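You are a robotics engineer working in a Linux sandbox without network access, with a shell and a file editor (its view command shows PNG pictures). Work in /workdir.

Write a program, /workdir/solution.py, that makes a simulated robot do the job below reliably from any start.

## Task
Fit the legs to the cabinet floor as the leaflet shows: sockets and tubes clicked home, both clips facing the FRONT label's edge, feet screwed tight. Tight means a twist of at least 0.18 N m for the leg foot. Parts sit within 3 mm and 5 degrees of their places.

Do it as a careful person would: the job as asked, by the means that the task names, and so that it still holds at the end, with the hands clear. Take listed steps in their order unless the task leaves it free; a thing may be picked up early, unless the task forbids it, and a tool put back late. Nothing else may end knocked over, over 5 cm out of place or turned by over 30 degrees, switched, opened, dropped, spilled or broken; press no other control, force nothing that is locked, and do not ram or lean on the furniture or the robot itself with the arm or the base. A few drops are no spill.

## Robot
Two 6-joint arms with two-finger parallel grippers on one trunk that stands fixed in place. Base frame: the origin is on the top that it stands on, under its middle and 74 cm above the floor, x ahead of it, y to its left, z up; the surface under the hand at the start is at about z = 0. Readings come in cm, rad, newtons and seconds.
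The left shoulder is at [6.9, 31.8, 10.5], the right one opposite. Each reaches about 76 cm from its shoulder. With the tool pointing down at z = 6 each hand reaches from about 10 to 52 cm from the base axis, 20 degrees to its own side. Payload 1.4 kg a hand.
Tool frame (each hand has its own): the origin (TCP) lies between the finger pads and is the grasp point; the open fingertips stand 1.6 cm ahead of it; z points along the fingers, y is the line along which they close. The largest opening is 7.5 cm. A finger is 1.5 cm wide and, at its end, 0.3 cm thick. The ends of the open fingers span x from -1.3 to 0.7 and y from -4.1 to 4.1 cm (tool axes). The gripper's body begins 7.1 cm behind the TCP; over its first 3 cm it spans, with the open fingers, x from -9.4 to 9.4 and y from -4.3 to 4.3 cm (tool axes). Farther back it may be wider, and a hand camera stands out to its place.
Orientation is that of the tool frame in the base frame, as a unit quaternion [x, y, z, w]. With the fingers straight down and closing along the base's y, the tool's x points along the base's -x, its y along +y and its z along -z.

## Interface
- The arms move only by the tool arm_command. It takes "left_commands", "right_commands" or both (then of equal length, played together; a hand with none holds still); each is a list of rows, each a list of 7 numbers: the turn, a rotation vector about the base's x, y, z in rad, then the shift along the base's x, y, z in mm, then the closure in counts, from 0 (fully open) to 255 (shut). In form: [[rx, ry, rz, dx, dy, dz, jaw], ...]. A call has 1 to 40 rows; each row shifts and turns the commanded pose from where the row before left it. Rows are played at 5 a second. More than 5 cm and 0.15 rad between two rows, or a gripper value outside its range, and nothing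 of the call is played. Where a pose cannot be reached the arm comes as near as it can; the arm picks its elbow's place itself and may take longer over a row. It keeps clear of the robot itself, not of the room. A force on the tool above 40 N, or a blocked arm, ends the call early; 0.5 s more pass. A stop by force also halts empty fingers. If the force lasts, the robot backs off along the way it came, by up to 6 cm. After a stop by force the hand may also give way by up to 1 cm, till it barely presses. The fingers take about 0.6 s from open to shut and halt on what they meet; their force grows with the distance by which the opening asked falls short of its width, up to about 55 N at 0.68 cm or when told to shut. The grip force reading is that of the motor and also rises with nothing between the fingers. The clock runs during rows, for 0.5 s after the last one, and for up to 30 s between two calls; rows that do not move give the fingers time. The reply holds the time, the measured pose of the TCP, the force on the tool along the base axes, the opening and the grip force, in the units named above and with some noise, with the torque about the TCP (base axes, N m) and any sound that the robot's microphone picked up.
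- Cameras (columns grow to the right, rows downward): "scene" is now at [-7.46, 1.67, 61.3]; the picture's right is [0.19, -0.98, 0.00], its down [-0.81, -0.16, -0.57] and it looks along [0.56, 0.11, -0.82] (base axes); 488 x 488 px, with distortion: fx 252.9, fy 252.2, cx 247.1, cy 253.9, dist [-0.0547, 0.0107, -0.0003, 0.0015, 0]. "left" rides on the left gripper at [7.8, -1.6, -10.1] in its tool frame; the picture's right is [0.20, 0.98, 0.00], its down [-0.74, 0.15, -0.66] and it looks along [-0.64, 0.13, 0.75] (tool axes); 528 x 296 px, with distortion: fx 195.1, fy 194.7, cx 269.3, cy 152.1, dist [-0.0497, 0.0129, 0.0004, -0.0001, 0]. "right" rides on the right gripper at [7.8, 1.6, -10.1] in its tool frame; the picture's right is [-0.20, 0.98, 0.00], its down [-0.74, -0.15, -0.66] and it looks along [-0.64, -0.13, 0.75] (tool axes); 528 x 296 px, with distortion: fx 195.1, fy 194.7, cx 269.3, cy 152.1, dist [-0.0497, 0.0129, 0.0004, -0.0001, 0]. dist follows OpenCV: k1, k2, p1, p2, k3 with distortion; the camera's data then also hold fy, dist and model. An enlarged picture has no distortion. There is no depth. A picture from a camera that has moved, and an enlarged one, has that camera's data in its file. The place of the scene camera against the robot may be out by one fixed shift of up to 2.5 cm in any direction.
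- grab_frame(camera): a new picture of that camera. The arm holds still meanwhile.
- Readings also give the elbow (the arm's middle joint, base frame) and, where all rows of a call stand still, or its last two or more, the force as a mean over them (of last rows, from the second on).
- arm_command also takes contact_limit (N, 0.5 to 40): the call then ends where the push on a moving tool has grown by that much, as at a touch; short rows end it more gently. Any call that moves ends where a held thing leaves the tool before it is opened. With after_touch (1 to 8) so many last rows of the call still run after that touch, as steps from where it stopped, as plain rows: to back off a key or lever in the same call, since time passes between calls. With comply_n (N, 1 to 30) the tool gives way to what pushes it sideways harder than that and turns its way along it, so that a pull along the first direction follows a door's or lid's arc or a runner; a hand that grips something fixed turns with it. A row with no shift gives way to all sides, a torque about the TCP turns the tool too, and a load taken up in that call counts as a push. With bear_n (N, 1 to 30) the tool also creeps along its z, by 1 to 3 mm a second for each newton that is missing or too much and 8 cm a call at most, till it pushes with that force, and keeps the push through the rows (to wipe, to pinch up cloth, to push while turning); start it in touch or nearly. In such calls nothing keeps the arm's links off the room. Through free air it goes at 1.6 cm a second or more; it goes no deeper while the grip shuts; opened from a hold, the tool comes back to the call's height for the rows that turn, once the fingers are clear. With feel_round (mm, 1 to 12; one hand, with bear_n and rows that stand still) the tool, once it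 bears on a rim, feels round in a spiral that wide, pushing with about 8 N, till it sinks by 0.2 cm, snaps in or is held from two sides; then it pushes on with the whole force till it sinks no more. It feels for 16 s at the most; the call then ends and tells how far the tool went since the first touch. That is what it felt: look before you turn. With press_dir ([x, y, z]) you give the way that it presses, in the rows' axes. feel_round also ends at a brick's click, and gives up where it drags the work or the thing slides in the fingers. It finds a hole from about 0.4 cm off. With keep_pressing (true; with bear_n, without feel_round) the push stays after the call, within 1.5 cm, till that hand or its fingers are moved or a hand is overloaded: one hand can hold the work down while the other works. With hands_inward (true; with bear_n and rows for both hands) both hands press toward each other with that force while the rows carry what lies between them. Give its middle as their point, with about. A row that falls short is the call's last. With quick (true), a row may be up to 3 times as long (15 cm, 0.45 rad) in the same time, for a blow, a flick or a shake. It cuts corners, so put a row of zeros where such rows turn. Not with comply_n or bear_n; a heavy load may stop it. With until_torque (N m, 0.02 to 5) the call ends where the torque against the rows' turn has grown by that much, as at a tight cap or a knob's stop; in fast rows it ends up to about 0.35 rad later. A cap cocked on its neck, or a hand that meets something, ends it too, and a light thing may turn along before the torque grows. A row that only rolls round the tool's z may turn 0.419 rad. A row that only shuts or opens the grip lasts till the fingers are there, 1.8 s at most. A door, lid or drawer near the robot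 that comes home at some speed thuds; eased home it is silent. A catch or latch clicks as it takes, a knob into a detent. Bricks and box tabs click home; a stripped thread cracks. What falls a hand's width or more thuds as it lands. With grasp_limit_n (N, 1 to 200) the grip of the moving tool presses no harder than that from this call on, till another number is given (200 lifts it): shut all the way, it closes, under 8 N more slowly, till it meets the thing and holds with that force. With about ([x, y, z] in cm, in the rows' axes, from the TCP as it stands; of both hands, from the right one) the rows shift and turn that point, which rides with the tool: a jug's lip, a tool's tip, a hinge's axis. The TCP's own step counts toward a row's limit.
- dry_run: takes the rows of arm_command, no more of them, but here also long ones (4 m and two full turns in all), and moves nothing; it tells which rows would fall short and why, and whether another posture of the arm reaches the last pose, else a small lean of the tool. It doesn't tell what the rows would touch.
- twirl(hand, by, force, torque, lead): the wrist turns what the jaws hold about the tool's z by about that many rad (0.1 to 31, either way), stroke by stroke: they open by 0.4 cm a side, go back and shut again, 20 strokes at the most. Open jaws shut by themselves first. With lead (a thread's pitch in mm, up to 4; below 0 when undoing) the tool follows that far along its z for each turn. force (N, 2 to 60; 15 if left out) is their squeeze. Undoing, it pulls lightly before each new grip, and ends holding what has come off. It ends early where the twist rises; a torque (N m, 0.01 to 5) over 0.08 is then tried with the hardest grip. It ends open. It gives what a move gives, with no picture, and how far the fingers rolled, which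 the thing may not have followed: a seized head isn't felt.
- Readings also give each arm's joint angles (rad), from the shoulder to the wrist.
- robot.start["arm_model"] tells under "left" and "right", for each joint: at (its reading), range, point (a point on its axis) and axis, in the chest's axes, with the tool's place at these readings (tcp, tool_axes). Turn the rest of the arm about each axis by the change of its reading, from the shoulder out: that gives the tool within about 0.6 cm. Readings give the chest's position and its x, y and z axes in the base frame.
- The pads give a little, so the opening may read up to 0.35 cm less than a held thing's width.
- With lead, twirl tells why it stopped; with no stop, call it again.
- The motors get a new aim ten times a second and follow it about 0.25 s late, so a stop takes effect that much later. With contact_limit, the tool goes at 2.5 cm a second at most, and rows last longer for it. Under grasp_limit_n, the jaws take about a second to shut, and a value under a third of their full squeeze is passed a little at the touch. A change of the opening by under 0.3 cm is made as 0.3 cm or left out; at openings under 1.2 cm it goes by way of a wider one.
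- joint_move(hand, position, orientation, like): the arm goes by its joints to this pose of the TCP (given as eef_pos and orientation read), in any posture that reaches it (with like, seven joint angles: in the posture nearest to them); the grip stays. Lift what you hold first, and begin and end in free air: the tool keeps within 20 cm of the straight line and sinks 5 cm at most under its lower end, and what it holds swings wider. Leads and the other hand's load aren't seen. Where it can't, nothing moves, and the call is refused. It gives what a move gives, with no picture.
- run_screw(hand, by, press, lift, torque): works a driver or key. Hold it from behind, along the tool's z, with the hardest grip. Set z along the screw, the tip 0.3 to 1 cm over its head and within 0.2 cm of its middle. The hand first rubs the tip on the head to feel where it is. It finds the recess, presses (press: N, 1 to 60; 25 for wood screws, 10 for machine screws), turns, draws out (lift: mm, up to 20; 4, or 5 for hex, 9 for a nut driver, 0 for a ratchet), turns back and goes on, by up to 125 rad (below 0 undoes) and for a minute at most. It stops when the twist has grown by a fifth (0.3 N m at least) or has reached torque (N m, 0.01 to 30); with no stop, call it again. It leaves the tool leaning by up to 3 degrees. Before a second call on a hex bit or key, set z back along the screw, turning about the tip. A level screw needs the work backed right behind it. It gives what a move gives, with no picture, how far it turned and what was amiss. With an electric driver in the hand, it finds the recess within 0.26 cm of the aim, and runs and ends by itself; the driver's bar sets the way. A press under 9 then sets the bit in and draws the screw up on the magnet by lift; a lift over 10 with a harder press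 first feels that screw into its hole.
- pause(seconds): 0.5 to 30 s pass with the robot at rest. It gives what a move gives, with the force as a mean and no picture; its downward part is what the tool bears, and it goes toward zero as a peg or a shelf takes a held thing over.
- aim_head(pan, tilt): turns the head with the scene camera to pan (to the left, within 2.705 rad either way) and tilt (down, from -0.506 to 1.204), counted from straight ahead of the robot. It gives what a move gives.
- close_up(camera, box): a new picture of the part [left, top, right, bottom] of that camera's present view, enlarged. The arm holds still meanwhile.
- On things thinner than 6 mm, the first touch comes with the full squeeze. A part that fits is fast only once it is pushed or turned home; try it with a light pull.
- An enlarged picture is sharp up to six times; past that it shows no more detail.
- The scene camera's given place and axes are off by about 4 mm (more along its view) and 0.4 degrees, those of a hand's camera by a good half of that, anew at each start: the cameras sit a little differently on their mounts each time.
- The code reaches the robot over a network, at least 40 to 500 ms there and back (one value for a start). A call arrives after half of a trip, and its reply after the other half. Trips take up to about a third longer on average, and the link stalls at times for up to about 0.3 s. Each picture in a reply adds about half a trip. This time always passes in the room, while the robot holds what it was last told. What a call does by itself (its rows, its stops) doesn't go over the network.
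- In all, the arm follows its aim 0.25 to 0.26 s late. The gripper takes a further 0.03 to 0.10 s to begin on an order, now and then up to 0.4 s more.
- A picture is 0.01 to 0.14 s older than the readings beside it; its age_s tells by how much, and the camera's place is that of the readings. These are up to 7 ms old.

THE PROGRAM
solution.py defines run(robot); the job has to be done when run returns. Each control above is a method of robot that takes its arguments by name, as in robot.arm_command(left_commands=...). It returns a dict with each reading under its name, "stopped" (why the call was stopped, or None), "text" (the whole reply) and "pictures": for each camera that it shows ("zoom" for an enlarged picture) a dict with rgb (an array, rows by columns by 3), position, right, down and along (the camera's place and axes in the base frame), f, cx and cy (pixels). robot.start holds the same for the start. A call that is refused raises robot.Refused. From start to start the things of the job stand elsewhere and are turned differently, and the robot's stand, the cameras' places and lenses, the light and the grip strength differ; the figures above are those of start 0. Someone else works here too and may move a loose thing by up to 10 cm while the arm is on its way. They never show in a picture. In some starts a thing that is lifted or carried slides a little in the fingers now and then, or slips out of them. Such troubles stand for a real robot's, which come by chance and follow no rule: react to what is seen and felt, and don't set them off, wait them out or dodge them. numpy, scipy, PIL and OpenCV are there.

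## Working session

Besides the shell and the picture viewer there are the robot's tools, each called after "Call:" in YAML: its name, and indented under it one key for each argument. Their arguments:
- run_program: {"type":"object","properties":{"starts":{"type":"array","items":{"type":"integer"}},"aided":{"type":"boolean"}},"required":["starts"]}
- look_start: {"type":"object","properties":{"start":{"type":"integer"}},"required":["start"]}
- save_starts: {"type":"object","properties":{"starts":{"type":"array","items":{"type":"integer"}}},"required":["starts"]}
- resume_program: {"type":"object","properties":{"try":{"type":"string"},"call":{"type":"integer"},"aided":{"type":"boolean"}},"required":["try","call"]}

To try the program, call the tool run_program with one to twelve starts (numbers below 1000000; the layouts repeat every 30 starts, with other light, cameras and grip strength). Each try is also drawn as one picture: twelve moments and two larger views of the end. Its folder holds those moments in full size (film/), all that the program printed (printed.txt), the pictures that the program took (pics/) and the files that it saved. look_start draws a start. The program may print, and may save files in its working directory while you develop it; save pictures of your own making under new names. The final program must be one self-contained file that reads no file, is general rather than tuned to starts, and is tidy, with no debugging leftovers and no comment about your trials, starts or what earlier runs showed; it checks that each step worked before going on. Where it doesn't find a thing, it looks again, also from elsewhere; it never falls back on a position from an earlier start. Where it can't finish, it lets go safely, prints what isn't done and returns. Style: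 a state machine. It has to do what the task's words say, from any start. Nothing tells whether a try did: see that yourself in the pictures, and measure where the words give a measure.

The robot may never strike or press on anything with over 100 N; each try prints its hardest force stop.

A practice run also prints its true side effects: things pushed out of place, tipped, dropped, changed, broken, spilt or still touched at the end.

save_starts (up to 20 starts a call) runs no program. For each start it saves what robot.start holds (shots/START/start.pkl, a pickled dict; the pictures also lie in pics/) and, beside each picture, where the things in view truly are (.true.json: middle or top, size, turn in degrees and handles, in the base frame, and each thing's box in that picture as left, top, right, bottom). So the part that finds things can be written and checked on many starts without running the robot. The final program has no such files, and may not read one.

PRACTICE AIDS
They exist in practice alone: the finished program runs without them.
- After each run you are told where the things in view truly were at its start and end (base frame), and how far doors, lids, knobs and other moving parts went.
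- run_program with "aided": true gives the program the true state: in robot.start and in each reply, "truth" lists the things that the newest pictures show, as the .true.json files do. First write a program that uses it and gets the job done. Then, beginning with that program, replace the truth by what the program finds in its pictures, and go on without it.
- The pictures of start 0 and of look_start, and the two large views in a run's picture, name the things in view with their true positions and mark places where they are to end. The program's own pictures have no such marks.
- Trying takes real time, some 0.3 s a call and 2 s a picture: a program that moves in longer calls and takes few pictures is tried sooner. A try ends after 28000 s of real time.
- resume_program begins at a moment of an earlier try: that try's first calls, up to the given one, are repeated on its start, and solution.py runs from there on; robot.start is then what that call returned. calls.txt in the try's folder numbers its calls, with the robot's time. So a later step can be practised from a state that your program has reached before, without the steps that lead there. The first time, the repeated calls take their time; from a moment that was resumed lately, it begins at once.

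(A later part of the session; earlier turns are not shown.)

```bash
cd /workdir; cat src/f_arm.py src/g_calib.py src/h_find.py
```

```text
# ---------------------------------------------------------------- driving the arms

JOINT_STIFFNESS = np.array([80.0, 80, 80, 10, 10, 10])
JOINT_DRAG, MOST_LAG = np.array([5, 19, 15, 14, 11, 13]) * 1e-3, 0.06
RAISED_ANGLES, STOWED_ANGLES = np.array([[0, -0.4, 1.5, 0.8, 0, 0], [0, -0.8, 1.3, 0.4, 0, 0]])
FULL_OPENING, FULL_GRIP = 7.5, 200


class Link:
    """The robot, with its newest readings and the sounds that it has heard."""

    def __init__(self, robot):
        self.robot, self.readings, self.sounds = robot, dict(robot.start), []

    def call(self, control, **arguments):
        try:
            reply = getattr(self.robot, control)(**arguments)
        except self.robot.Refused as refusal:
            raise Trouble(f"{control} was refused: {refusal}") from refusal
        self.readings.update(reply)
        self.sounds += [line for line in reply["text"].splitlines() if line.startswith("heard")]
        return reply

    def picture(self, camera, box=None):
        if box is None:
            return View(self.call("grab_frame", camera=camera)["pictures"][camera])
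        return View(self.call("close_up", camera=camera, box=[float(b) for b in box])["pictures"]["zoom"])

    def heard_snap(self):
        return any("snap" in sound or "click" in sound for sound in self.sounds)


def eased(count):
    """Shares of a way for so many rows, slow at both ends."""
    speed = np.minimum(np.minimum(np.arange(count) + 0.7, np.arange(count)[::-1] + 0.5), 2.5)
    return np.cumsum(speed) / speed.sum()


class Arm:
    """One arm with soft, sticky joints. Its angles and poses are the true ones: the readings plus learnt offsets."""

    def __init__(self, link, side):
        self.link, self.side = link, side
        start = link.robot.start
        self.kin = Kinematics(start["arm_model"][side], start["chest position"])
        self.rest_angles = np.array([1.05 * np.sign(self.kin.base[1]), 0.1, 1.1, 1.25, 0, 0])
        self.offsets, self.mount, self.mount_error = np.zeros(6), Pose(), Pose()
        self.drag = np.array([-JOINT_DRAG, JOINT_DRAG])
        self.jaw = 255 * max(0.0, 1 - self.width / FULL_OPENING)
        self.aim, self.mishaps = None, []

    def read(self, name):
        return self.link.readings[f"{self.side}_{name}"]

    @property
    def motor_angles(self):
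        return self.kin.from_reading(self.read("joint angles"))

    @property
    def angles(self):
        return self.motor_angles + self.offsets

    @property
    def pose(self):
        return self.kin.forward(self.angles)

    @property
    def width(self):
        return self.read("width")

    def is_near(self, q):
        return np.abs(self.angles - q).max() < 0.2

    def misgivings(self, tools):
        """For each tool pose, about how often a step has failed in a pose like it."""
        count = np.zeros(len(tools.p))
        for mishap in self.mishaps:
            aside = np.linalg.norm((tools.p - mishap.p)[:, :2], axis=1)
            turned = np.linalg.norm(tools.R - mishap.R, axis=(1, 2))
            count += np.exp(-(aside / 3) ** 2 - (turned / 0.4) ** 2)
        return count

    def solve(self, R, p):
        """Joint angles for poses, and the room that is left to their limits."""
        return self.kin.inverse(R, p, self.offsets)

    def angles_for(self, pose, lean=0.08):
        """Joint angles for a pose; the tool leans outward by up to so much where it does not reach otherwise."""
        across = np.cross(unit((pose.p - self.kin.base) * [1, 1, 0]), UP)
        leans = np.linspace(0, lean, 17)
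        q, room = self.solve(turn_about(across, leans) @ pose.R, np.tile(pose.p, (len(leans), 1)))
        if room.max() < -0.02:
            raise Trouble(f"the {self.side} hand cannot reach {pose.p.round(1)}")
        return q[np.argmax(room >= min(0.01, room.max()))]

    def move_joints(self, q):
        pose = self.kin.forward(q)
        reply = self.link.call("joint_move", hand=self.side, position=pose.p.tolist(), like=self.kin.to_reading(q),
                               orientation=Rotation.from_matrix(pose.R).as_quat().tolist())
        self.aim = None if reply["stopped"] else q
        return reply

    def swing(self, *postures):
        """Goes by the joints from posture to posture, where straight rows would turn the arm round."""
        for q in postures:
            self.move_joints(q)
        self.play([self.known_aim()])
        if not self.is_near(postures[-1]):
            raise Trouble(f"the {self.side} arm did not reach its posture")

    def known_aim(self):
        """The motor angles that the arm is told to hold. After a stop they are set anew, to where it is."""
        if self.aim is None:
            here = np.clip(self.motor_angles, self.kin.low + 0.005, self.kin.high - 0.005)
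            self.move_joints(here)
            self.aim = here
        return self.aim

    def play(self, aims, jaws=None, **options):
        """Sends motor angles, one set for each row, and returns the last reply."""
        rows, last, longest = [], self.kin.forward(self.known_aim()), 3 if options.get("quick") else 1
        for aim, jaw in zip(aims, [self.jaw] * len(aims) if jaws is None else jaws):
            self.aim, self.jaw = np.clip(aim, self.kin.low + 0.002, self.kin.high - 0.002), jaw
            pose = self.kin.forward(self.aim)
            step = np.r_[rotvec(pose.R @ last.R.T), 10 * (pose.p - last.p)]
            pieces = max(1, math.ceil(max(np.linalg.norm(step[:3]) / 0.147, np.linalg.norm(step[3:]) / 49) / longest))
            rows += [[*(step / pieces).tolist(), float(round(jaw))]] * pieces
            last = pose
        for first in range(0, len(rows), 40):
            reply = self.link.call("arm_command", **{f"{self.side}_commands": rows[first:first + 40]}, **options)
            if reply["stopped"] or "out of reach" in reply["text"]:
                self.aim = None
                break
        return reply

    def aims_along(self, path):
        """Motor aims that lead each joint by its drag, so that the arm truly follows the path.
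        In a single step, a joint that has lagged by more than that keeps its longer lead."""
        lead, aims = self.known_aim() - self.motor_angles, []
        lagged = np.clip(lead, -3 * JOINT_DRAG, 3 * JOINT_DRAG) * (len(path) == 1)
        drag = np.minimum(self.drag[0], lagged), np.maximum(self.drag[1], lagged)
        for step, q in zip(np.diff(np.vstack([self.angles, path]), axis=0), path):
            lead = np.clip(np.clip(lead, *drag) + 14 * step, *drag)
            aims.append(q - self.offsets + lead)
        return aims

    def follow(self, path, opening=None, **options):
        """Takes the arm along a path of joint angles through free air."""
        before, aims = self.angles, self.aims_along(path)
        if opening is not None:
            self.jaw = jaw_for(opening)
        reply = self.play(aims + aims[-1:], **options)
        if reply["stopped"] or not self.is_near(path[-1]):
            self.aim = None
            raise Trouble(f"the {self.side} arm was stopped: {reply['stopped'] or 'something is in its way'}")
        if self.aim is None or len(path) > 1 and np.abs(self.aim - self.motor_angles).max() > MOST_LAG:
            self.aim = None
        else:
            ending = np.vstack([before, path])[-4:]
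            self.learn_drag(ending[-1] - ending[0], before)

    def learn_drag(self, last_way, before):
        lag = self.aim - self.motor_angles
        for joint in np.nonzero((np.abs(last_way) > 0.004) & (np.abs(self.angles - before) > 0.003))[0]:
            side, usual = int(last_way[joint] > 0), JOINT_DRAG[joint] * np.sign(last_way[joint])
            seen = np.clip(lag[joint], usual - JOINT_DRAG[joint] * 0.7, usual + JOINT_DRAG[joint] * 0.7)
            self.drag[side, joint] += 0.25 * (seen - self.drag[side, joint])

    def straight_path(self, *goals, step=2.0):
        """Joint angles, one set for each row, along straight lines from the tool's pose through the goals."""
        path = []
        for start, goal in zip([self.pose, *goals], goals):
            length = max(np.linalg.norm(goal.p - start.p) / step, np.linalg.norm(rotvec(goal.R @ start.R.T)) / 0.12)
            path += [self.angles_for(start.toward(goal, share), 0.25) for share in eased(math.ceil(length + 1.2))]
        return path

    def go_straight(self, *goals, step=2.0):
        self.follow(self.straight_path(*goals, step=step))

    def rows_through(self, corners, step=4.2):
        """Joint angles, one set for each row, along straight joint moves from corner to corner."""
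        fine = np.vstack([np.linspace(a, b, 8, endpoint=False) for a, b in zip(corners, corners[1:])] + [corners[-1]])
        tools = self.kin.forward(fine)
        turns = np.linalg.norm(rotvec(tools.R[1:] @ tools.R[:-1].swapaxes(1, 2)), axis=1)
        rows = np.r_[0, np.cumsum(np.maximum(np.linalg.norm(np.diff(tools.p, axis=0), axis=1) / step, turns / 0.135) + 1e-6)]
        at = eased(math.ceil(rows[-1] + 2.2)) * rows[-1]
        return np.array([np.interp(at, rows, joint) for joint in fine.T]).T

    def settle(self, goal, within, tries=4):
        """Nudges the sticky joints till the tool is at the goal, and returns how far off it is."""
        target = self.angles_for(goal)
        for _ in range(tries):
            if np.linalg.norm(goal.p - self.pose.p) < within and np.abs(target - self.angles).max() < 0.02:
                break
            self.step_to(goal)
        return np.linalg.norm(goal.p - self.pose.p)

    def step_to(self, goal):
        """Makes one small step to the goal, with as few of the joints moved as will do."""
        error = self.angles_for(goal) - self.angles
        weighted = self.kin.jacobian(self.angles) * np.array([1, 1, 1, 6, 6, 6])[:, None]
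        step, free = np.zeros(6), np.abs(error) > min(0.002, np.abs(error).max() / 2)
        step[free] = np.linalg.lstsq(weighted[:, free], weighted @ error, rcond=None)[0]
        self.follow([self.angles + step])

    def strain(self, push, twist=0.0):
        """How far the aims must lie beyond the joints to push down (N) and to twist clockwise (N m)."""
        return -self.kin.jacobian(self.angles)[[2, 5]].T @ [push / 100, twist] / JOINT_STIFFNESS

    def bear(self, path, push, **options):
        """Follows a path in touch with something, pushing down on it."""
        strain = self.strain(push)
        aims = [aim + strain for aim in self.aims_along(path)]
        return self.play(aims + aims[-1:], **options)

    def exert(self, q, push, twist=0.0):
        aim = q - self.offsets + self.strain(push, twist)
        return self.play([(self.known_aim() + aim) / 2, aim, aim])

    def set_opening(self, width, rows=1, **options):
        return self.play([self.known_aim()] * rows, np.linspace(self.jaw, jaw_for(width), rows + 1)[1:], **options)

    def grip(self, width, force=FULL_GRIP):
        self.set_opening(0, grasp_limit_n=force)
        if not self.holds(width):
            raise Trouble(f"the {self.side} hand closed to {self.width} cm, not to {width} cm")

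    def holds(self, width):
        return self.jaw > 250 and abs(self.width - width + 0.05) < 0.45


def jaw_for(opening):
    return 255 * float(np.clip(1 - opening / FULL_OPENING, 0, 1))

# ---------------------------------------------------------------- calibration

BOARD_SLACK = [5.0, 5.0, 0.1]
HEAD_SLACK = [1.2, 1.2, 1.2, 0, 0, 0, 0.3, 0.3, 0.5, 0.006, 0.006, 0.006]
ARM_SLACK = [0.011, 0.011, 0.011, 0.032, 0.032, 0.032, 0.25, 0.25, 0.3, 0.006, 0.006, 0.006]
SIGHTING_NOISE = np.array([0.06, 0.06, 0.06, 0.003, 0.003, 0.003])


class Calibration:
    """Finds the joints' offsets, the cameras' true places and the board's place from sightings of the board."""

    def __init__(self, eyes, board_guess):
        self.eyes, self.sightings = eyes, []
        self.guess = np.r_[board_guess.p[:2], board_guess.yaw]
        self.slack = np.array(BOARD_SLACK + HEAD_SLACK + ARM_SLACK * 2)
        self.state = np.zeros(len(self.slack))

    def unpack(self, state):
        values = state * self.slack
        x, y, yaw = self.guess + values[:3]
        return upright([x, y, BOARD_TOP], yaw), dict(zip(("scene", *HANDS), values[3:].reshape(3, 2, 6)))

    @property
    def board(self):
        return self.unpack(self.state)[0]

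    def add(self, camera, view, screens=()):
        """Takes in a picture, if it shows the board clearly."""
        view, arm = self.eyes.placed(camera, view), self.eyes.arms.get(camera)
        fit = Fit([view], [Body(BOARD, self.board)], view.pose, [1, 1, 1, 0.08, 0.08, 0.08], screens)
        fit.search(40, [[0, 0, 0, 0, 0, roll] for roll in np.arange(-0.12, 0.121, 0.03)], count=4)
        if fit.match < 0.65 or fit.count < 60:
            return False
        weights = np.linalg.cholesky(np.linalg.inv(fit.spread + np.diag(SIGHTING_NOISE ** 2))).T
        self.sightings.append((camera, arm.motor_angles if arm else view.told, view.pose.inv() @ fit.motion @ self.board, weights))
        self.solve()
        return True

    def residuals(self, state):
        (board, errors), terms = self.unpack(state), [state]
        for camera, told, board_in_camera, weights in self.sightings:
            (offsets, mount_error), arm = errors[camera], self.eyes.arms.get(camera)
            carrier = arm.kin.forward(told + offsets) @ arm.mount if arm else told.shifted(offsets[:3])
            error = board_in_camera @ board.inv() @ carrier @ small_motion(mount_error)
            term = weights @ np.r_[error.p, rotvec(error.R)]
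            terms.append(term / (1 + term @ term / 30) ** 0.25)
        return np.concatenate(terms)

    def solve(self):
        self.state = least_squares(self.residuals, self.state, ftol=1e-3).x
        for camera, (offsets, mount_error) in self.unpack(self.state)[1].items():
            if camera == "scene":
                self.eyes.head_shift, self.eyes.head_error = offsets[:3], small_motion(mount_error)
            else:
                self.eyes.arms[camera].offsets, self.eyes.arms[camera].mount_error = offsets, small_motion(mount_error)

# ---------------------------------------------------------------- finding things in pictures

WORK_AREA = np.array([[-6.0, -95.0], [74.0, 95.0]])
MAP_SCALE = 3.0
PART_SCALE = 8.0


def resized(view, factor):
    rgb = cv2.resize(view.rgb, None, fx=factor, fy=factor, interpolation=cv2.INTER_AREA if factor < 1 else cv2.INTER_CUBIC)
    (f, fy), (cx, cy) = view.focal * factor, (view.centre + 0.5) * factor - 0.5
    right, down, along = view.pose.R.T
    return View(dict(rgb=rgb, right=right, down=down, along=along, position=view.pose.p, f=f, fy=fy, cx=cx, cy=cy, dist=view.dist))


def map_of(views, level):
    """The work area at one level as if seen from far above, pieced together from the views."""
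    (near, right), (far, left) = WORK_AREA
    xs, ys = np.arange(far, near, -1 / MAP_SCALE), np.arange(left, right, -1 / MAP_SCALE)
    points = grid(xs, ys, [level]).reshape(len(xs), -1, 3)
    best = np.argmax([unit(points - view.pose.p) @ view.pose.axis for view in views], 0)
    rgb = np.choose(best[..., None], [view.sample(view.rgb, view.project(points)) for view in views])
    return View(dict(rgb=rgb, right=-LEFT, down=-AHEAD, along=-UP, position=UP * (level + 1e4), f=1e4 * MAP_SCALE,
                     cx=left * MAP_SCALE, cy=far * MAP_SCALE))


def flat_slack(shift, yaw, height=0.0, tilt=0.0):
    return [shift, shift, height, tilt, tilt, yaw]


def guess_board(chart):
    """The board's rough pose, from its yellow face and the blue FRONT label on it."""
    warmth, greenness, _ = np.moveaxis(chart.colours - chart.wood, 2, 0)
    patches, count = ndimage.label(ndimage.binary_opening(warmth + 1.5 * greenness > 0.35, iterations=2))
    label, guesses = grid(*np.linspace(*FRONT_LABEL, 8).T, [0]), []
    for patch in 1 + np.nonzero(np.bincount(patches.ravel())[1:] > 450 * MAP_SCALE ** 2)[0]:
        outline = chart.on_level(np.argwhere(patches == patch)[:, ::-1], BOARD_TOP)
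        middle, sides, angle = cv2.minAreaRect(outline[:, :2].astype(np.float32))
        if np.abs(np.sort(sides) - (26, 40)).max() < 5:
            yaw = math.radians(angle + 90 * (sides[0] > sides[1]))
            guesses += [upright([*middle, BOARD_TOP], yaw + flip) for flip in (0, np.pi)]
    blueness = [np.mean(chart.sample(warmth, chart.project(guess(label))) < -0.75) for guess in guesses]
    return guesses[np.argmax(blueness)] if guesses and max(blueness) > 0.15 else None


def best_placed(view, shape, poses, reach, slack, screens=(), count=4):
    """Tries the shape near each of the poses and returns the pose that matches best, with its match."""
    starts = []
    for pose in poses:
        fit = Fit([view], [Body(shape, pose)], pose, slack, screens)
        starts += [(score, fit.motion_of(state) @ pose) for score, state in fit.starts(view, reach, 2)]
    fits = [Fit([view], [Body(shape, pose)], pose, slack, screens).refine() for _, pose in sorted(starts, key=lambda s: -s[0])[:count]]
    best = max(fits, key=lambda fit: fit.match, default=None)
    return (best.motion @ best.frame, best.match) if best else (None, 0.0)


def find_holder(views):
    middle = [*WORK_AREA.mean(0), HOLDER_TOP]
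    poses = [upright(middle, yaw) for yaw in np.radians(np.arange(0, 90, 5))]
    pose, match = best_placed(map_of(views, HOLDER_TOP), HOLDER, poses, WORK_AREA[1, 1] * MAP_SCALE, flat_slack(200, 0.05), count=6)
    return pose if match > 0.35 else None


def find_leaflet(view, board):
    poses = [upright([x, board.p[1] + y, 0], yaw) for x, y, yaw in grid([42, 52, 62], [-15, -5, 5, 15], np.arange(-0.21, 0.22, 0.07))]
    pose, match = best_placed(view, LEAFLET, poses, 9 * view.scale_at(poses[0].p), flat_slack(30, 0.05))
    return pose if match > 0.5 else None


class PartFinder:
    """Explains the patches of a picture that are grey, not wooden, by parts in their resting postures."""

    def __init__(self, view, world, screens, known, around, area=WORK_AREA):
        factor = PART_SCALE / view.scale_at(around)
        self.view = resized(view, min(factor, 1.5))
        self.world, self.screens = world, list(screens)
        warmth, greenness, brightness = np.moveaxis(self.view.colours, 2, 0)
        self.tone = brightness / self.view.wood[2]
        self.grey = (warmth < self.view.wood[0] - 0.19) & (warmth > -0.3) & (np.abs(greenness) < 0.25)
        self.hidden = np.zeros_like(self.grey)
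        for screen in self.screens:
            if screen.shape not in (BOARD, HOLDER):
                self.hidden |= screen.silhouette(self.view, 4)
        printed = Body(BOARD_PRINT, world.board).silhouette(self.view) & ~self.on_board_face()
        self.open = self.grey & ~self.hidden & ~printed & ~self.wide_patches()
        ground = self.ground(3.0)[..., :2]
        self.searched = ((ground > area[0]) & (ground < area[1])).all(2)
        for part in known:
            self.claim(part)

    def ground(self, level):
        width, height = self.view.size
        return self.view.on_level(grid(np.arange(height), np.arange(width))[:, ::-1], level).reshape(height, width, 3)

    def on_board_face(self):
        x, y, _ = np.moveaxis(self.world.board.inv()(self.ground(BOARD_TOP)), 2, 0)
        return (np.abs(x) < 12.7) & (np.abs(y) < 19.7) & ((np.abs(y) > 5.8) | (x > 4.3) | (np.abs(x + 4.65) < 4.35))

    def wide_patches(self):
        """Pale areas that are too wide for a part."""
        disc = cv2.getStructuringElement(cv2.MORPH_ELLIPSE, (int(7 * PART_SCALE) | 1,) * 2)
        pale = (self.grey & (self.tone > 1.1)).astype(np.uint8)
        return ndimage.binary_dilation(cv2.morphologyEx(pale, cv2.MORPH_OPEN, disc), iterations=4) & (self.tone > 1.0)

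    def claim(self, part):
        covered = part.silhouette(self.view)
        self.screens.append(part)
        self.hidden |= covered
        self.open &= ~ndimage.binary_dilation(covered, iterations=4)

    def find(self, kinds, limit=25, least=0.48):
        found = []
        for _ in range(limit):
            density = cv2.GaussianBlur(self.open.astype(np.float32), (0, 0), 1.1 * PART_SCALE) * self.searched
            row, column = np.unravel_index(np.argmax(density), density.shape)
            if density[row, column] < 0.42:
                break
            part = self.explain(np.array([column, row]), kinds, least)
            if part:
                found.append(part)
                self.claim(part)
            self.open &= np.hypot(*(np.indices(density.shape) - np.array([row, column])[:, None, None])) > 1.5 * PART_SCALE
        return found

    def explain(self, seed, kinds, least):
        """The part that best accounts for the patch round this pixel, if any does."""
        near = tuple(slice(max(0, c - 8), c + 9) for c in seed[::-1])
        tones = self.tone[near][self.open[near]]
        kinds = [kind for kind in kinds if np.mean((tones > kind.tone[0]) & (tones < kind.tone[1])) > 0.15] if len(tones) else []
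        best = None
        for rank in range(3):
            for part in [part for kind in kinds for part in self.starts(kind, kind.postures[rank], seed)]:
                self.polish(part)
                part.score -= 0.03 * rank
                if part.score > (best.score if best else least):
                    best = part
            if best and best.score > 0.72:
                break
        return best

    def starts(self, kind, posture, seed):
        """Where near the seed the kind's edges match best in this posture, and where they do when it is turned round."""
        height = posture(kind.shape.middle)[2]
        level = self.world.level(self.view.on_level(seed, height + BOARD_TOP))
        spot = self.view.on_level(seed, height + level) - UP * height
        reach = int(0.8 * kind.shape.radius * self.view.scale_at(spot))
        starts = []
        for yaw in np.arange(0, 6.2, np.pi / 14) if kind.has_yaw(posture) else [0.0]:
            part = Part(kind, upright(spot, yaw) @ posture)
            points, directions = seen_edges(self.view, [part], gap=3.0)
            if len(points) >= 25:
                scores = shift_scores(self.view, *edge_pixels(self.view, points, directions), reach, 1.5)
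                scores += 0.3 * self.fill_scores(part, reach) - 0.3
                row, column = np.unravel_index(np.argmax(scores), scores.shape)
                pixel = seed + np.array([column, row]) - reach
                base = self.view.on_level(pixel, height + self.world.level(self.view.on_level(pixel, height + level))) - UP * height
                starts.append((scores[row, column], yaw, Part(kind, upright(base, yaw) @ posture)))
        starts = sorted((start for start in starts if start[0] > 0.07), key=lambda start: -start[0])
        turned = [start for start in starts if abs(wrap(start[1] - starts[0][1])) > 2.5]
        return [start[2] for start in starts[:2] + turned[:1]]

    def fill_scores(self, part, reach):
        """How much of the part's outline is filled with unexplained grey, for each shift of up to reach pixels each way."""
        covered = part.silhouette(self.view).astype(np.float32)
        left, top, width, height = cv2.boundingRect(covered.astype(np.uint8))
        filled = np.pad(self.open + 0.7 * self.hidden, reach, constant_values=0.7).astype(np.float32)
        filled = filled[top:top + height + 2 * reach, left:left + width + 2 * reach]
        return cv2.matchTemplate(filled, covered[top:top + height, left:left + width], cv2.TM_CCORR) / covered.sum()

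    def polish(self, part):
        """Fits the part closely and scores it by its edges and by how much of its outline has its colour."""
        slack = flat_slack(1.5, 0.2 if part.kind.has_yaw(part.pose) else 0, 0.25)
        fit = Fit([self.view], [part], Pose(None, part.middle), slack, self.screens).refine((7, 5, 3, 2))
        part.pose = fit.motion @ part.pose
        covered = part.silhouette(self.view, 1)
        inside = ndimage.binary_erosion(covered, iterations=2) & ~self.hidden
        whole = len(part.shape.edges(part.pose.inv()(self.view.pose.p), 0.3)[0])
        shown = len(seen_edges(self.view, [part], self.screens, 0.3 * self.view.scale_at(part.middle))[0])
        crowded = any(screen.gap(part.corners).min() < -1.3 for screen in self.screens)
        if crowded or shown < 0.45 * whole or inside.sum() < 20:
            return
        low, high = part.kind.tone
        right_tone = low < np.median(self.tone[inside]) < high
        part.score = right_tone * fit.match * self.grey[inside].mean() ** 2 * min(1.0, shown / whole + 0.15)


def find_parts(tiles, world, screens):
    """The parts on a survey's tiles, each a spot and a view. A tile first answers for the area nearest to its spot;
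    what is missing then is sought on the whole tiles."""
    spots, parts = np.array([spot[:2] for spot, _ in tiles]), []
    for overlap in (1, 20):
        for spot, view in tiles:
            halfway, offset = (spots + spot[:2]) / 2, spots - spot[:2]
            area = (np.where(offset < -1, halfway - overlap, WORK_AREA[0]).max(0),
                    np.where(offset > 1, halfway + overlap, WORK_AREA[1]).min(0))
            known = [part for part in parts if part.score > 0.62]
            kinds = KINDS if overlap == 1 else world.missing(known)
            if kinds:
                parts = merged(world, parts + PartFinder(view, world, screens, known, spot, area).find(kinds))
    return parts


def merged(world, parts):
    """The best of the sightings of each part, and no more parts than are still needed."""
    kept = []
    for part in sorted(parts, key=lambda part: -part.score):
        if part.kind in world.missing(kept) and all(other.gap(part.middle[None])[0] > 0.8 for other in kept):
            kept.append(part)
    return kept
```

```bash
cd /workdir; cat src/i_plan.py
```

```text
# ---------------------------------------------------------------- planning

POINTING_DOWN = np.diag([-1.0, 1, -1])
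HOVER, PAD_MIDDLE = 5.0, -0.25
MARGINS = (0.0, -0.6, -1.2)
SPINS = np.radians(np.arange(0, 360, 15))
LEANS = np.radians([*range(-165, -50, 15), -52, -44, -36, -28, -20, -10, 0, 10, 20, 28, 36, 44, 52, *range(60, 181, 15)])
REGRIP_COST, SET_DOWN_COST, NO_WAY = 1.8, 3.0, 1e3
PRESS_FORCES = (20, 28, 35, 41, 45)
STAND_CHOICES = ((1, 10), (2, 10), (1, 80))


def tool_turn(heading, lean, roll=0.0):
    """The tool pointing down, but leaning toward a heading."""
    return turn_about(UP, heading) @ turn_about(LEFT, -np.asarray(lean)) @ turn_about(UP, roll) @ POINTING_DOWN


def finger_points():
    """Points on the outside of one finger, each with the room that it needs."""
    points = []
    for z in (1.55, 0.5, -0.7, -2.0, -3.3, -4.6, -6.0):
        back, thickness = max(-5.5, 0.85 * z - 1.85), min(2.7, 0.95 - 0.38 * z)
        for x in np.linspace(back, min(0.75, 2.1 - z), 2 + int(-back / 1.7)):
            points += [(x, y, z, 0.45 - 0.08 * z) for y in (0, thickness)]
    return np.array(points)


FINGER_POINTS = finger_points()
PAD_POINTS = np.array([(x, y, z) for x, y, z in grid(np.arange(0.75, -6, -0.3), [-1, 1], np.arange(1.65, -4, -0.3))
                       if x > 0.85 * z - 2.0])
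BODY_POINTS = np.vstack([grid(np.linspace(-9.4, 1, 5), np.linspace(-4.4, 4.4, 4), [-7.1], [1.1]),
                         grid([-9.4, -4.4, 1], [-4.4, 0, 4.4], [-10.1], [1.2]), grid([-4.4], [0], [-13, -17], [5.8]),
                         grid([1.5, 4.5], [0], [-12.0], [2.4]), grid([8.2], [-1.4, 1.4], [-10.5], [2.8])])


def opening_for(width, margin=0.0):
    return np.minimum(FULL_OPENING, width + 2.5 + 0.9 * margin)


def hand_points(openings):
    """For each opening, the points of the hand in the tool's frame, each with the room that it needs."""
    finger = FINGER_POINTS + np.multiply.outer(np.asarray(openings) / 2, [0, 1, 0, 0])[:, None]
    return np.concatenate([finger, finger * [1, -1, 1, 1], np.tile(BODY_POINTS, (len(finger), 1, 1))], 1)


class Take(NamedTuple):
    """How an arm takes a part: the tool's pose in the part's frame, the width held, and the opening to come with."""
    arm: Arm
    tool: Pose
    width: float
    opening: float


class Grasps:
    """All ways to hold a kind of part: the tool's poses in the part's frame.
    Grasps of one family differ only by the part's symmetry."""

    def __init__(self, kind):
        rows = np.array([(spin, lean, *grip, number * len(LEANS) + index) for number, grip in enumerate(kind.grips)
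                         for index, lean in enumerate(LEANS) for spin in ([np.pi / 2, -np.pi / 2] if grip.aside else SPINS)])
        spin, lean, height, width, cost, aside, ahead, family = rows.T
        tools = Pose(tool_turn(spin, lean), np.c_[aside, 0 * aside, height]) @ Pose(None, -np.outer(ahead, UP) - PAD_MIDDLE * AHEAD)
        free = np.ones(len(rows), bool)
        for spare in (0.5, 1.2, 2.5):
            points = hand_points(width + spare)
            gaps = kind.shape.gap(tools(points[..., :3]).reshape(-1, 3)).reshape(len(rows), -1)
            free &= (gaps - np.minimum(points[..., 3] - 0.3, np.where(points[..., 2] > -7.05, 0.15, 1))).min(1) > 0
        for k in np.nonzero(free)[0]:
            free[k] = kind.shape.gap(tools[k](PAD_POINTS * [1, width[k] / 2 + 0.3, 1])).min() > 0.28
        self.tools, self.widths = tools[free], width[free]
        self.costs = (cost + 0.4 * np.sin(lean / 2) ** 2)[free]
        self.families = np.unique(family[free], return_inverse=True)[1] if kind.round else np.arange(free.sum())

    def take(self, arm, number, margin=0.0):
        return Take(arm, self.tools[number], self.widths[number], opening_for(self.widths[number], margin))

    def by_family(self, costs):
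        best = np.full(self.families.max() + 1, NO_WAY)
        np.minimum.at(best, self.families, costs)
        return best


grasps_of = cache(Grasps)


class Surroundings:
    """What one arm has to keep clear of: things, and the rest of the robot.
    A margin above 0 keeps it farther from the things; one below 0 lets it work in cramped places."""

    def __init__(self, arm, things=(), robot=(), floor=0.0, margin=0.0):
        self.arm, self.floor, self.margin = arm, floor, margin
        self.margins = {body: -0.2 if body.shape in (BOARD, HOLDER) else margin for body in things}
        self.margins.update({body: min(margin, 0.0) for body in robot})

    def gaps(self, points, needs):
        """The room that is left round each point, up to a few cm."""
        gaps = np.minimum(points[:, 2] - self.floor + 0.2, WORK_AREA[1, 0] - points[:, 0]) - needs
        low, high = points.min(0), points.max(0)
        for body, margin in self.margins.items():
            middle, reach = body.middle, body.shape.radius + 3 + max(0, margin)
            if np.linalg.norm(middle - np.clip(middle, low, high)) < reach + 6:
                away = points - middle
                near = np.nonzero(np.einsum("ni,ni->n", away, away) < (reach + needs) ** 2)[0]
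                kept = np.maximum(needs[near] + margin, -0.3 if body.shape is LEAFLET else 0.1)
                gaps[near] = np.minimum(gaps[near], body.gap(points[near]) - kept)
        return gaps

    def clearance(self, q, openings, load=None):
        """The least room that is left round the arm, for each set of joint angles."""
        joints, _, tools = self.arm.kin.chain(q)
        base, shoulder, elbow, knuckle, wrist = (joints[:, k, None] for k in range(5))
        hand = hand_points(np.broadcast_to(openings, len(q)))
        if load is not None:
            hand = np.concatenate([hand, np.tile(load, (len(q), 1, 1))], 1)
        points, needs = tools(hand[..., :3]), hand[..., 3]
        root, upper = base * [1, 1, 0], unit(elbow - shoulder)
        along = np.clip(((points - shoulder) * upper).sum(-1, keepdims=True), 0, UPPER_ARM)
        own = np.minimum(np.linalg.norm(points - shoulder - along * upper, axis=-1) - 5.9 - min(self.margin, 0),
                         np.linalg.norm(points - root - UP * np.clip(points[..., 2:], 0, 11), axis=-1) - 5.2) - needs
        shares = np.linspace(0, 1, 5)[:, None]
        links = np.concatenate([shoulder + shares[2:] * (elbow - shoulder), elbow + shares[1:] * (knuckle - elbow), wrist], 1)
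        points, needs = np.concatenate([points, links], 1), np.c_[needs, np.full(links.shape[:2], 6.0)]
        gaps = self.gaps(points.reshape(-1, 3), needs.ravel()).reshape(needs.shape)
        reach_out = ((wrist - base)[:, 0, :2] * np.c_[np.cos(q[:, 0]), np.sin(q[:, 0])]).sum(1)
        return np.minimum(np.minimum(gaps.min(1), own.min(1) + 0.5), reach_out - 6.5)

    def visit_costs(self, tools, widths, rise=HOVER):
        """How awkward it is to come straight down to each of the tool poses and to leave again, with the fingers open."""
        costs = np.full(len(tools.p), NO_WAY)
        lean, slant = tilt_of(-tools.axis), np.abs(tools.R[:, 2, 1])
        at = np.nonzero((lean < 0.95) & (slant < 0.3))[0]
        levels = [self.arm.solve(tools.R[at], tools.p[at] + UP * height) for height in (0, rise / 2, rise)]
        room = np.min([level[1] for level in levels], 0)
        keep = room > 0.03
        at, room, angles = at[keep], room[keep], [level[0][keep] for level in levels]
        widths, clear = np.broadcast_to(widths, len(costs))[at], np.full(len(at), 9.0)
        for q in angles:
            free = clear >= 0
            if free.any():
                clear[free] = np.minimum(clear[free], self.clearance(q[free], opening_for(widths[free], self.margin)))
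        cost = (0.9 * lean[at] ** 2 + 0.8 * np.maximum(0, 1 - room / 0.15) ** 2 + 0.9 * np.maximum(0, 1 - clear / 1.2) ** 2
                + 2 * slant[at] + 0.04 * angles[0][:, 5] ** 2)
        costs[at] = np.where(clear >= 0, cost, NO_WAY)
        return costs + self.arm.misgivings(tools)

    def lifted(self, q, height):
        """Joint angles that hold the tool so much higher, leaning outward as far as that takes."""
        try:
            return self.arm.angles_for(self.arm.kin.forward(q).shifted(UP * height), 1.2) if height else q
        except Trouble:
            return q

    def route(self, goal, opening, load=None):
        """A quick way to the goal's joint angles that keeps well clear of everything."""
        start, heights = self.arm.angles, (0, 4, 9, 15)
        ups, downs = ([self.lifted(q, height) for height in heights] for q in (start, goal))
        tucked = [np.array([q[0], -0.1, 1.6, 1.3, 0, q[5]]) for q in (start, goal)]
        detours = [tucked, tucked[:1], tucked[1:], [np.mean(tucked, 0) + [0, 0.35, -0.35, 0, 0, 0]]]
        ways = [[start, up, down, goal] for up in ups for down in downs]
        ways += [[start, ups[k], *detour, downs[k], goal] for k in (0, 2) for detour in detours]
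        paths = [self.arm.rows_through(way) for way in ways]
        samples = [np.vstack([path, (path + np.vstack([start, path[:-1]])) / 2]) for path in paths]
        least = min(0, *self.clearance(np.array([start, goal]), opening, load)) - 0.25
        best, best_cost = None, np.inf
        for path, sample in sorted(zip(paths, samples), key=lambda pair: len(pair[0])):
            if len(path) < best_cost:
                clear = self.clearance(sample, opening, load)
                cost = len(path) + 0.6 * (np.maximum(0, 2.5 - clear) ** 2).sum() + NO_WAY * (clear.min() < least)
                if clear.min() > least - 0.4 and cost < best_cost:
                    best, best_cost = path, cost
        if best is None:
            raise Trouble(f"there is no free way for the {self.arm.side} arm")
        return best


def press_costs(arm, tools, spare=0.0):
    """How awkward it is to push down hard from each tool pose. The push must have a short lever on the weak wrist joints,
    and the aim that it takes must keep the hand off the arm's own base."""
    q = arm.solve(tools.R, tools.p)[0]
    joints, axes, _ = arm.kin.chain(q)
    levers = np.cross(axes, tools.p[:, None] - joints)[..., 2]
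    strained = q - arm.offsets - levers * PRESS_FORCES[-1] / 100 / JOINT_STIFFNESS
    longest, clear = np.abs(levers[:, 3:]).max(1), Surroundings(arm, floor=-np.inf).clearance(strained, 4.0)
    able = (longest < 10.5 + 25 * spare) & (-tools.axis[:, 2] > math.cos(0.53 + spare)) & (clear > 0.5 - 25 * spare)
    return np.where(able, 0.008 * longest ** 2, NO_WAY)


class Planner:
    """Chooses arms, grasps and places where a part can be set down and taken anew."""

    def __init__(self, world, arms):
        self.world, self.arms = world, arms

    def around(self, arm, without=None, extra=(), **options):
        other = next(other for other in self.arms.values() if other is not arm)
        parked = arm_base(other.kin, 1.5) + arm_links(other.kin, other.rest_angles, 3.0)
        parked.append(Body(PARKED_HAND, other.kin.forward(other.rest_angles)))
        robot = [*parked, arm_base(arm.kin)[0], *POLE, HEAD, TRUNK_AXIS]
        return Surroundings(arm, [*self.world.bodies(without), *extra], robot, **options)

    def take_costs(self, arm, part, without=None, margin=0.0):
        grasps, around = grasps_of(part.kind), self.around(arm, without or part, [part], margin=margin)
        return around.visit_costs(part.pose @ grasps.tools, grasps.widths) + grasps.costs

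    def seat_costs(self, arm, seat, tools, widths, without=None):
        """The cost of putting a part into its seat for each of the tool's poses in the part's frame."""
        kind, pose = seat.kind, self.world.board @ seat.pose
        tools = pose @ tools
        costs = self.around(arm, without).visit_costs(tools, widths, max(HOVER, kind.depth + 2))
        at = np.nonzero(costs < NO_WAY)[0]
        if len(at):
            q, shut = arm.solve(tools.R[at], tools.p[at])[0], np.broadcast_to(widths, len(costs))[at]
            costs[at] += NO_WAY * (self.around(arm, without, margin=MARGINS[-1]).clearance(q, shut) < 0)
            costs[at] += np.minimum(press_costs(arm, tools[at]), REGRIP_COST) * (kind in (SOCKET, TUBE))
        return costs

    def free_spots(self, part, size):
        """Places on the table or on the board with so much room round them, those between the arms first."""
        others = [body for body in self.world.bodies(part) if body.shape is not BOARD] + POLE
        others += [body for arm in self.arms.values() for body in arm_base(arm.kin)]
        spots = grid(np.arange(12, 50, 6.0), np.arange(-60, 61, 6.0), [0.0])
        on_board = self.world.board.inv()(spots)[:, :2]
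        inset = (np.array([13, 20]) - np.abs(on_board)).min(1)
        off_holes = np.linalg.norm(on_board[:, None] - HOLES[:, :2], axis=2).min(1)
        spots[:, 2] = BOARD_TOP * (inset > 0)
        free = ((inset > size + 1) & (off_holes > size + 3) | (inset < -size - 3)) & (np.abs(on_board[:, 1]) < 42)
        free &= np.linalg.norm(spots, axis=1) > 18
        free &= np.min([body.gap(spots + UP * height) for body in others for height in (0.5, 3)], 0) > size + 3
        return spots[free][np.argsort(np.linalg.norm(spots[free] - [26, 0, 0], axis=1))]

    def stands(self, part, posture, count):
        """Free places for the part in one posture."""
        if part.kind.has_yaw(posture):
            spots = self.free_spots(part, part.shape.radius)[:count]
            return [upright(spot, yaw) @ posture for spot in spots for yaw in np.arange(0, 6.2, np.pi / 6)]
        return [upright(spot) @ posture for spot in self.free_spots(part, 3.0)[:3 * count]]

    def family_costs(self, kind, costs_of):
        return np.concatenate([grasps_of(kind).by_family(costs_of(arm)) for arm in self.arms.values()])

    def direct_costs(self, seat, without=None):
        grasps = grasps_of(seat.kind)
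        return self.family_costs(seat.kind, lambda arm: self.seat_costs(arm, seat, grasps.tools, grasps.widths, without))

    def stand_values(self, part, seat, postures, count, margin=0.0):
        """Stands for the part, the cost of each grasp family there, and the cost of all that is left to do from there."""
        stands = [pose for posture in part.kind.postures[:postures] for pose in self.stands(part, posture, count)]
        costs = np.array([self.family_costs(part.kind, lambda arm: self.take_costs(arm, Part(part.kind, pose), part, margin))
                          for pose in stands]).reshape(len(stands), -1)
        onward = self.direct_costs(seat, part)
        for _ in range(3):
            values = SET_DOWN_COST + (costs + onward).min(1, initial=NO_WAY)
            onward = np.minimum(onward, (costs + values[:, None]).min(0, initial=NO_WAY))
        return stands, costs, values

    def choose_part(self, seat):
        """The part for this seat, so that as many parts as can be go straight into their seats."""
        kind = seat.kind
        parts = [part for part in self.world.parts if part.kind is kind]
        seats = [seat] + [s for s in self.world.seats if s.kind is kind and s.state == "empty" and s is not seat]
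        take = np.array([self.family_costs(kind, lambda arm: self.take_costs(arm, part)) for part in parts])
        put = np.array([self.direct_costs(s) for s in seats])
        costs = np.minimum((take[:, None] + put).min(2), SET_DOWN_COST + 2 + np.minimum(take.min(1), 2)[:, None])
        costs[:, 0] += take.min(1) * (take.min(1) >= NO_WAY) - 10
        rows, columns = linear_sum_assignment(costs)
        return parts[rows[columns == 0][0]] if 0 in columns else parts[0]

    def plan_pick(self, part, seat, aside=False):
        """How to take the part for a seat, and where to set it down first, if that is needed or asked for; or None."""
        return next(filter(None, (self.plan_pick_with(margin, part, seat, aside) for margin in MARGINS)), None)

    def plan_pick_with(self, margin, part, seat, aside):
        grasps = grasps_of(part.kind)
        take = {arm: self.take_costs(arm, part, margin=margin) for arm in self.arms.values()}
        first = self.family_costs(part.kind, take.get)
        total, stand = first + self.direct_costs(seat, part) + NO_WAY * aside, None
        for choice in STAND_CHOICES:
            good_enough = SET_DOWN_COST + 1.5 + first.min() if choice is STAND_CHOICES[0] else NO_WAY
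            if first.min() < NO_WAY and total.min() > good_enough:
                stands, costs, values = self.stand_values(part, seat, *choice, margin)
                by_way = first + costs + values[:, None]
                if by_way.min(initial=NO_WAY) < total.min():
                    best = np.argmin(by_way.min(1))
                    total, stand = by_way[best], stands[best]
        if total.min() >= NO_WAY:
            return None
        number, family = divmod(np.argmin(total), len(total) // 2)
        arm = list(self.arms.values())[number]
        return grasps.take(arm, np.argmin(take[arm] + NO_WAY * (grasps.families != family)), margin), stand

    def plan_clearing(self, blocked):
        """A part that lies in the way of another, its seat, and the plan to set it aside; or None."""
        neighbours = [part for part in self.world.parts if part is not blocked and blocked.gap(part.corners).min() < 6]
        for part in sorted(neighbours, key=lambda part: blocked.gap(part.corners).min()):
            seat = next(seat for seat in self.world.seats if seat.kind is part.kind and seat.state == "empty")
            plan = self.plan_pick(part, seat, aside=True)
            if plan:
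                return part, seat, plan
        return None

    def plan_shift(self, part):
        """For a part that no chain of proper grasps brings to its seat: how to take it, if need be with the fingers
        round it any way, and the tool's pose to let it go in a free place, as upright as can be."""
        grasps = grasps_of(part.kind)
        heading, lean, roll, rise = grid(SPINS, np.radians([0, 15, 28, 38, 46, 52]), SPINS[::2], [0, 0.6, 1.2, 1.8]).T
        any_way = part.pose.inv() @ Pose(tool_turn(heading, lean, roll), part.corners.mean(0) + np.outer(rise, UP))
        tools = Pose(np.concatenate([grasps.tools.R, any_way.R]), np.concatenate([grasps.tools.p, any_way.p]))
        widths = np.r_[grasps.widths, np.full(len(rise), FULL_OPENING)]
        unfit = np.r_[grasps.costs, 3 + rise] + 3 * np.abs(tools.R[:, 2, 1]) + 6 * np.maximum(tilt_of(-tools.axis) - 0.7, 0)
        for margin in MARGINS:
            costs = {arm: self.around(arm, part, [part], margin=margin).visit_costs(part.pose @ tools, widths) + unfit
                     for arm in self.arms.values()}
            arm = min(costs, key=lambda arm: costs[arm].min())
            best = np.argmin(costs[arm])
            goal = self.plan_release(arm, part, tools[best].inv(), widths[best]) if costs[arm][best] < NO_WAY else None
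            if goal:
                return Take(arm, tools[best], widths[best], opening_for(widths[best], margin)), goal
        raise Trouble(f"no hand can take the {part.kind.name} at {part.middle.round(1)}")

    def plan_release(self, arm, part, hold, width):
        turns = tool_turn(*grid(SPINS, np.radians(np.arange(0, 53, 4)), [0, np.pi]).T)
        held, options = Pose(turns) @ hold, []
        under = np.c_[held(part.shape.middle[None])[:, 0, :2], held(part.shape.corners)[..., 2].min(1) - 0.2]
        for spot in self.free_spots(part, 6.0)[:24]:
            tools = Pose(turns, spot - under)
            costs = self.around(arm, part).visit_costs(tools, width) + 6 * np.maximum(tilt_of(held.axis) - 0.15, 0)
            options.append((costs.min() + 0.25 * spot[2], tools[np.argmin(costs)]))
        cost, tool = min(options, key=lambda option: option[0], default=(NO_WAY, None))
        return tool if cost < NO_WAY else None

    def plan_put(self, arm, part, hold, width, seat=None, stand=None):
        """The best pose of the tool to put the held part into its seat or on the stand, or None."""
        tools = upright(np.zeros(3), SPINS if part.kind.round else np.zeros(1)) @ hold.inv()
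        if seat:
            pose, costs = self.world.board @ seat.pose, self.seat_costs(arm, seat, tools, width)
        else:
            by_margin = [self.around(arm, margin=margin).visit_costs(stand @ tools, width) - 2 * margin for margin in MARGINS]
            pose, costs = stand, np.min(by_margin, 0)
        tools = pose @ tools
        costs += 0.05 * np.abs(arm.solve(tools.R, tools.p)[0][:, 5] - arm.angles[5])
        return tools[np.argmin(costs)] if costs.min() < NO_WAY else None

    def plan_set_down(self, arm, part, hold, width, seat):
        """The tool's pose and the stand, to set a held part down where the rest is easiest; or two Nones."""
        for choice in STAND_CHOICES:
            stands, _, values = self.stand_values(part, seat, *choice)
            for k in np.argsort(values):
                tool = self.plan_put(arm, part, hold, width, stand=stands[k]) if values[k] < NO_WAY else None
                if tool:
                    return tool, stands[k]
        return None, None

    def plan_regrip(self, seat, pose):
        """How to take a part anew where it sits, to push or turn it home."""
        grasps, options = grasps_of(seat.kind), []
        for arm in self.arms.values():
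            costs = self.take_costs(arm, Part(seat.kind, pose), seat) + self.seat_costs(arm, seat, grasps.tools, grasps.widths, seat)
            if seat.kind is not CLIP:
                costs += NO_WAY * (press_costs(arm, pose @ grasps.tools) >= NO_WAY)
            options.append((costs.min(), arm, np.argmin(costs)))
        cost, arm, number = min(options, key=lambda option: option[0])
        if cost >= NO_WAY:
            raise Trouble(f"no hand can get at {seat}")
        return grasps.take(arm, number)

    def plan_strokes(self, seat):
        """The arm and the lean of its tool, and the headings between which it can turn a foot farthest."""
        grip, options, step = FOOT.grips[0], [], math.radians(6)
        headings, centre = np.arange(0, 6.2, step), (self.world.board @ seat.home)(UP * (grip.height + FOOT.loose / 2))
        for arm in self.arms.values():
            around = self.around(arm, seat)
            for lean in np.radians([0, 6, 12, 18, 24, 30]):
                tools = Pose(tool_turn(headings, lean), centre)
                free = (around.visit_costs(tools, grip.width, 1.0) < NO_WAY) & (arm.solve(tools.R, tools.p)[1] > 0.06)
                runs = [np.argmin(np.append(np.roll(free, -k), False)) for k in range(len(free))]
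                sweep = min(max(runs) - 1, 42) * step
                merit = sweep * (1 - lean) * 0.7 ** arm.misgivings(tools).max()
                options.append((merit, arm, lean, headings[np.argmax(runs)], sweep))
        _, arm, lean, first, sweep = max(options, key=lambda option: option[0])
        if sweep < 0.3:
            raise Trouble(f"no hand can turn {seat}")
        return arm, lean, first + sweep, first

    def calibration_tour(self, arm, around, count=6):
        """Postures, as unlike as can be, in which the hand's camera sees most of the board."""
        q, cameras = outlooks(arm)
        seen = in_sight(cameras, self.world.board(grid([-11, -4, 4, 11], np.linspace(-18, 18, 6), [0])), 45).mean(1)
        q = q[seen > min(0.7, 0.8 * seen.max())]
        q = q[around.clearance(q, FULL_OPENING) > 0.5]
        if len(q) < count:
            raise Trouble(f"the {arm.side} hand cannot look at the cabinet floor")
        scaled, chosen = q * [2, 2, 2, 1, 1, 0.6], [np.argmin(np.abs(q - np.median(q, 0)).sum(1))]
        while len(chosen) < count:
            chosen.append(np.argmax(np.linalg.norm(scaled[:, None] - scaled[chosen], axis=2).min(1)))
        return q[chosen[:1] + sorted(chosen[1:], key=lambda k: q[k, 5])]

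    def next_outlook(self, unseen, busy_arm):
        """The arm and the posture from which a hand's camera sees most of what has not been seen."""
        options = []
        for arm in self.arms.values():
            q, cameras = outlooks(arm)
            gains = in_sight(cameras, unseen.spots, 36) @ unseen.weights * (1.0 if arm is busy_arm else 0.8)
            best = np.argsort(-gains)[:150]
            for k in best[self.around(arm, floor=10.0).clearance(q[best], FULL_OPENING) > 0.5][:40]:
                screens = arm_base(arm.kin) + arm_links(arm.kin, q[k])[:1]
                options.append((unseen.weights @ unseen.seen_from(cameras.p[k], screens, cameras[k]) * (1.0 if arm is busy_arm else 0.8), arm, q[k]))
        if not options:
            raise Trouble("no hand can look further")
        return max(options, key=lambda option: option[0])[1:]


class Unseen:
    """Spots on the table, each weighted by how likely it is that a part there has been overlooked."""

    def __init__(self, world):
        self.world = world
        spots = grid(np.arange(-2, 64, 4.0), world.board.p[1] + np.arange(-60, 56, 4.0), [3.0])
        self.spots = spots[Body(LEAFLET, world.leaflet).gap(spots) > 1]
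        self.weights = np.ones(len(self.spots))

    def seen_from(self, eye, screens, camera=None):
        """Which spots, with the room for a part round them, are in full view."""
        around = (self.spots[:, None] + grid([-2, 2], [-2, 2], [0])).reshape(-1, 3)
        seen = unhidden(eye, around, self.world.bodies() + list(screens)).reshape(-1, 4).all(1)
        return seen & in_sight(camera, self.spots, 36) if camera else seen

    def strike(self, eye, screens, camera=None):
        self.weights[self.seen_from(eye, screens, camera)] *= 0.04
        if camera:
            self.weights[in_sight(camera, self.spots, 36)] *= 0.6
        for body in screens + self.world.bodies():
            self.weights[body.gap(self.spots) < 0.5] = 0


def outlooks(arm):
    """Joint angles from which the hand's camera looks down on the table, and the camera's poses there."""
    heading, radius, height, lean, roll = grid(np.arange(-1.8, 1.81, 0.2), [15, 21, 27, 33, 39], [17, 23], [-0.3, 0, 0.3, 0.6],
                                               np.arange(-1.8, 1.81, 0.6)).T
    tools = Pose(tool_turn(heading, lean, roll), np.c_[radius * np.cos(heading), radius * np.sin(heading), height] + arm.kin.base * [1, 1, 0])
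    q, room = arm.solve(tools.R, tools.p)
    usable = (room > 0.12) & (arm.misgivings(tools) < 0.1)
    return q[usable], tools[usable] @ arm.mount


def in_sight(cameras, points, farthest):
    """For each camera pose, which of the points lie well inside its picture and beside the fingers."""
    x, y, z = np.moveaxis(cameras.inv()(points), -1, 0)
    return (np.abs(x) < 1.1 * z) & (np.abs(y) < 0.65 * z) & ((y < 0.1 * z) | (np.abs(x) > 0.7 * z)) & (z < farthest)
```

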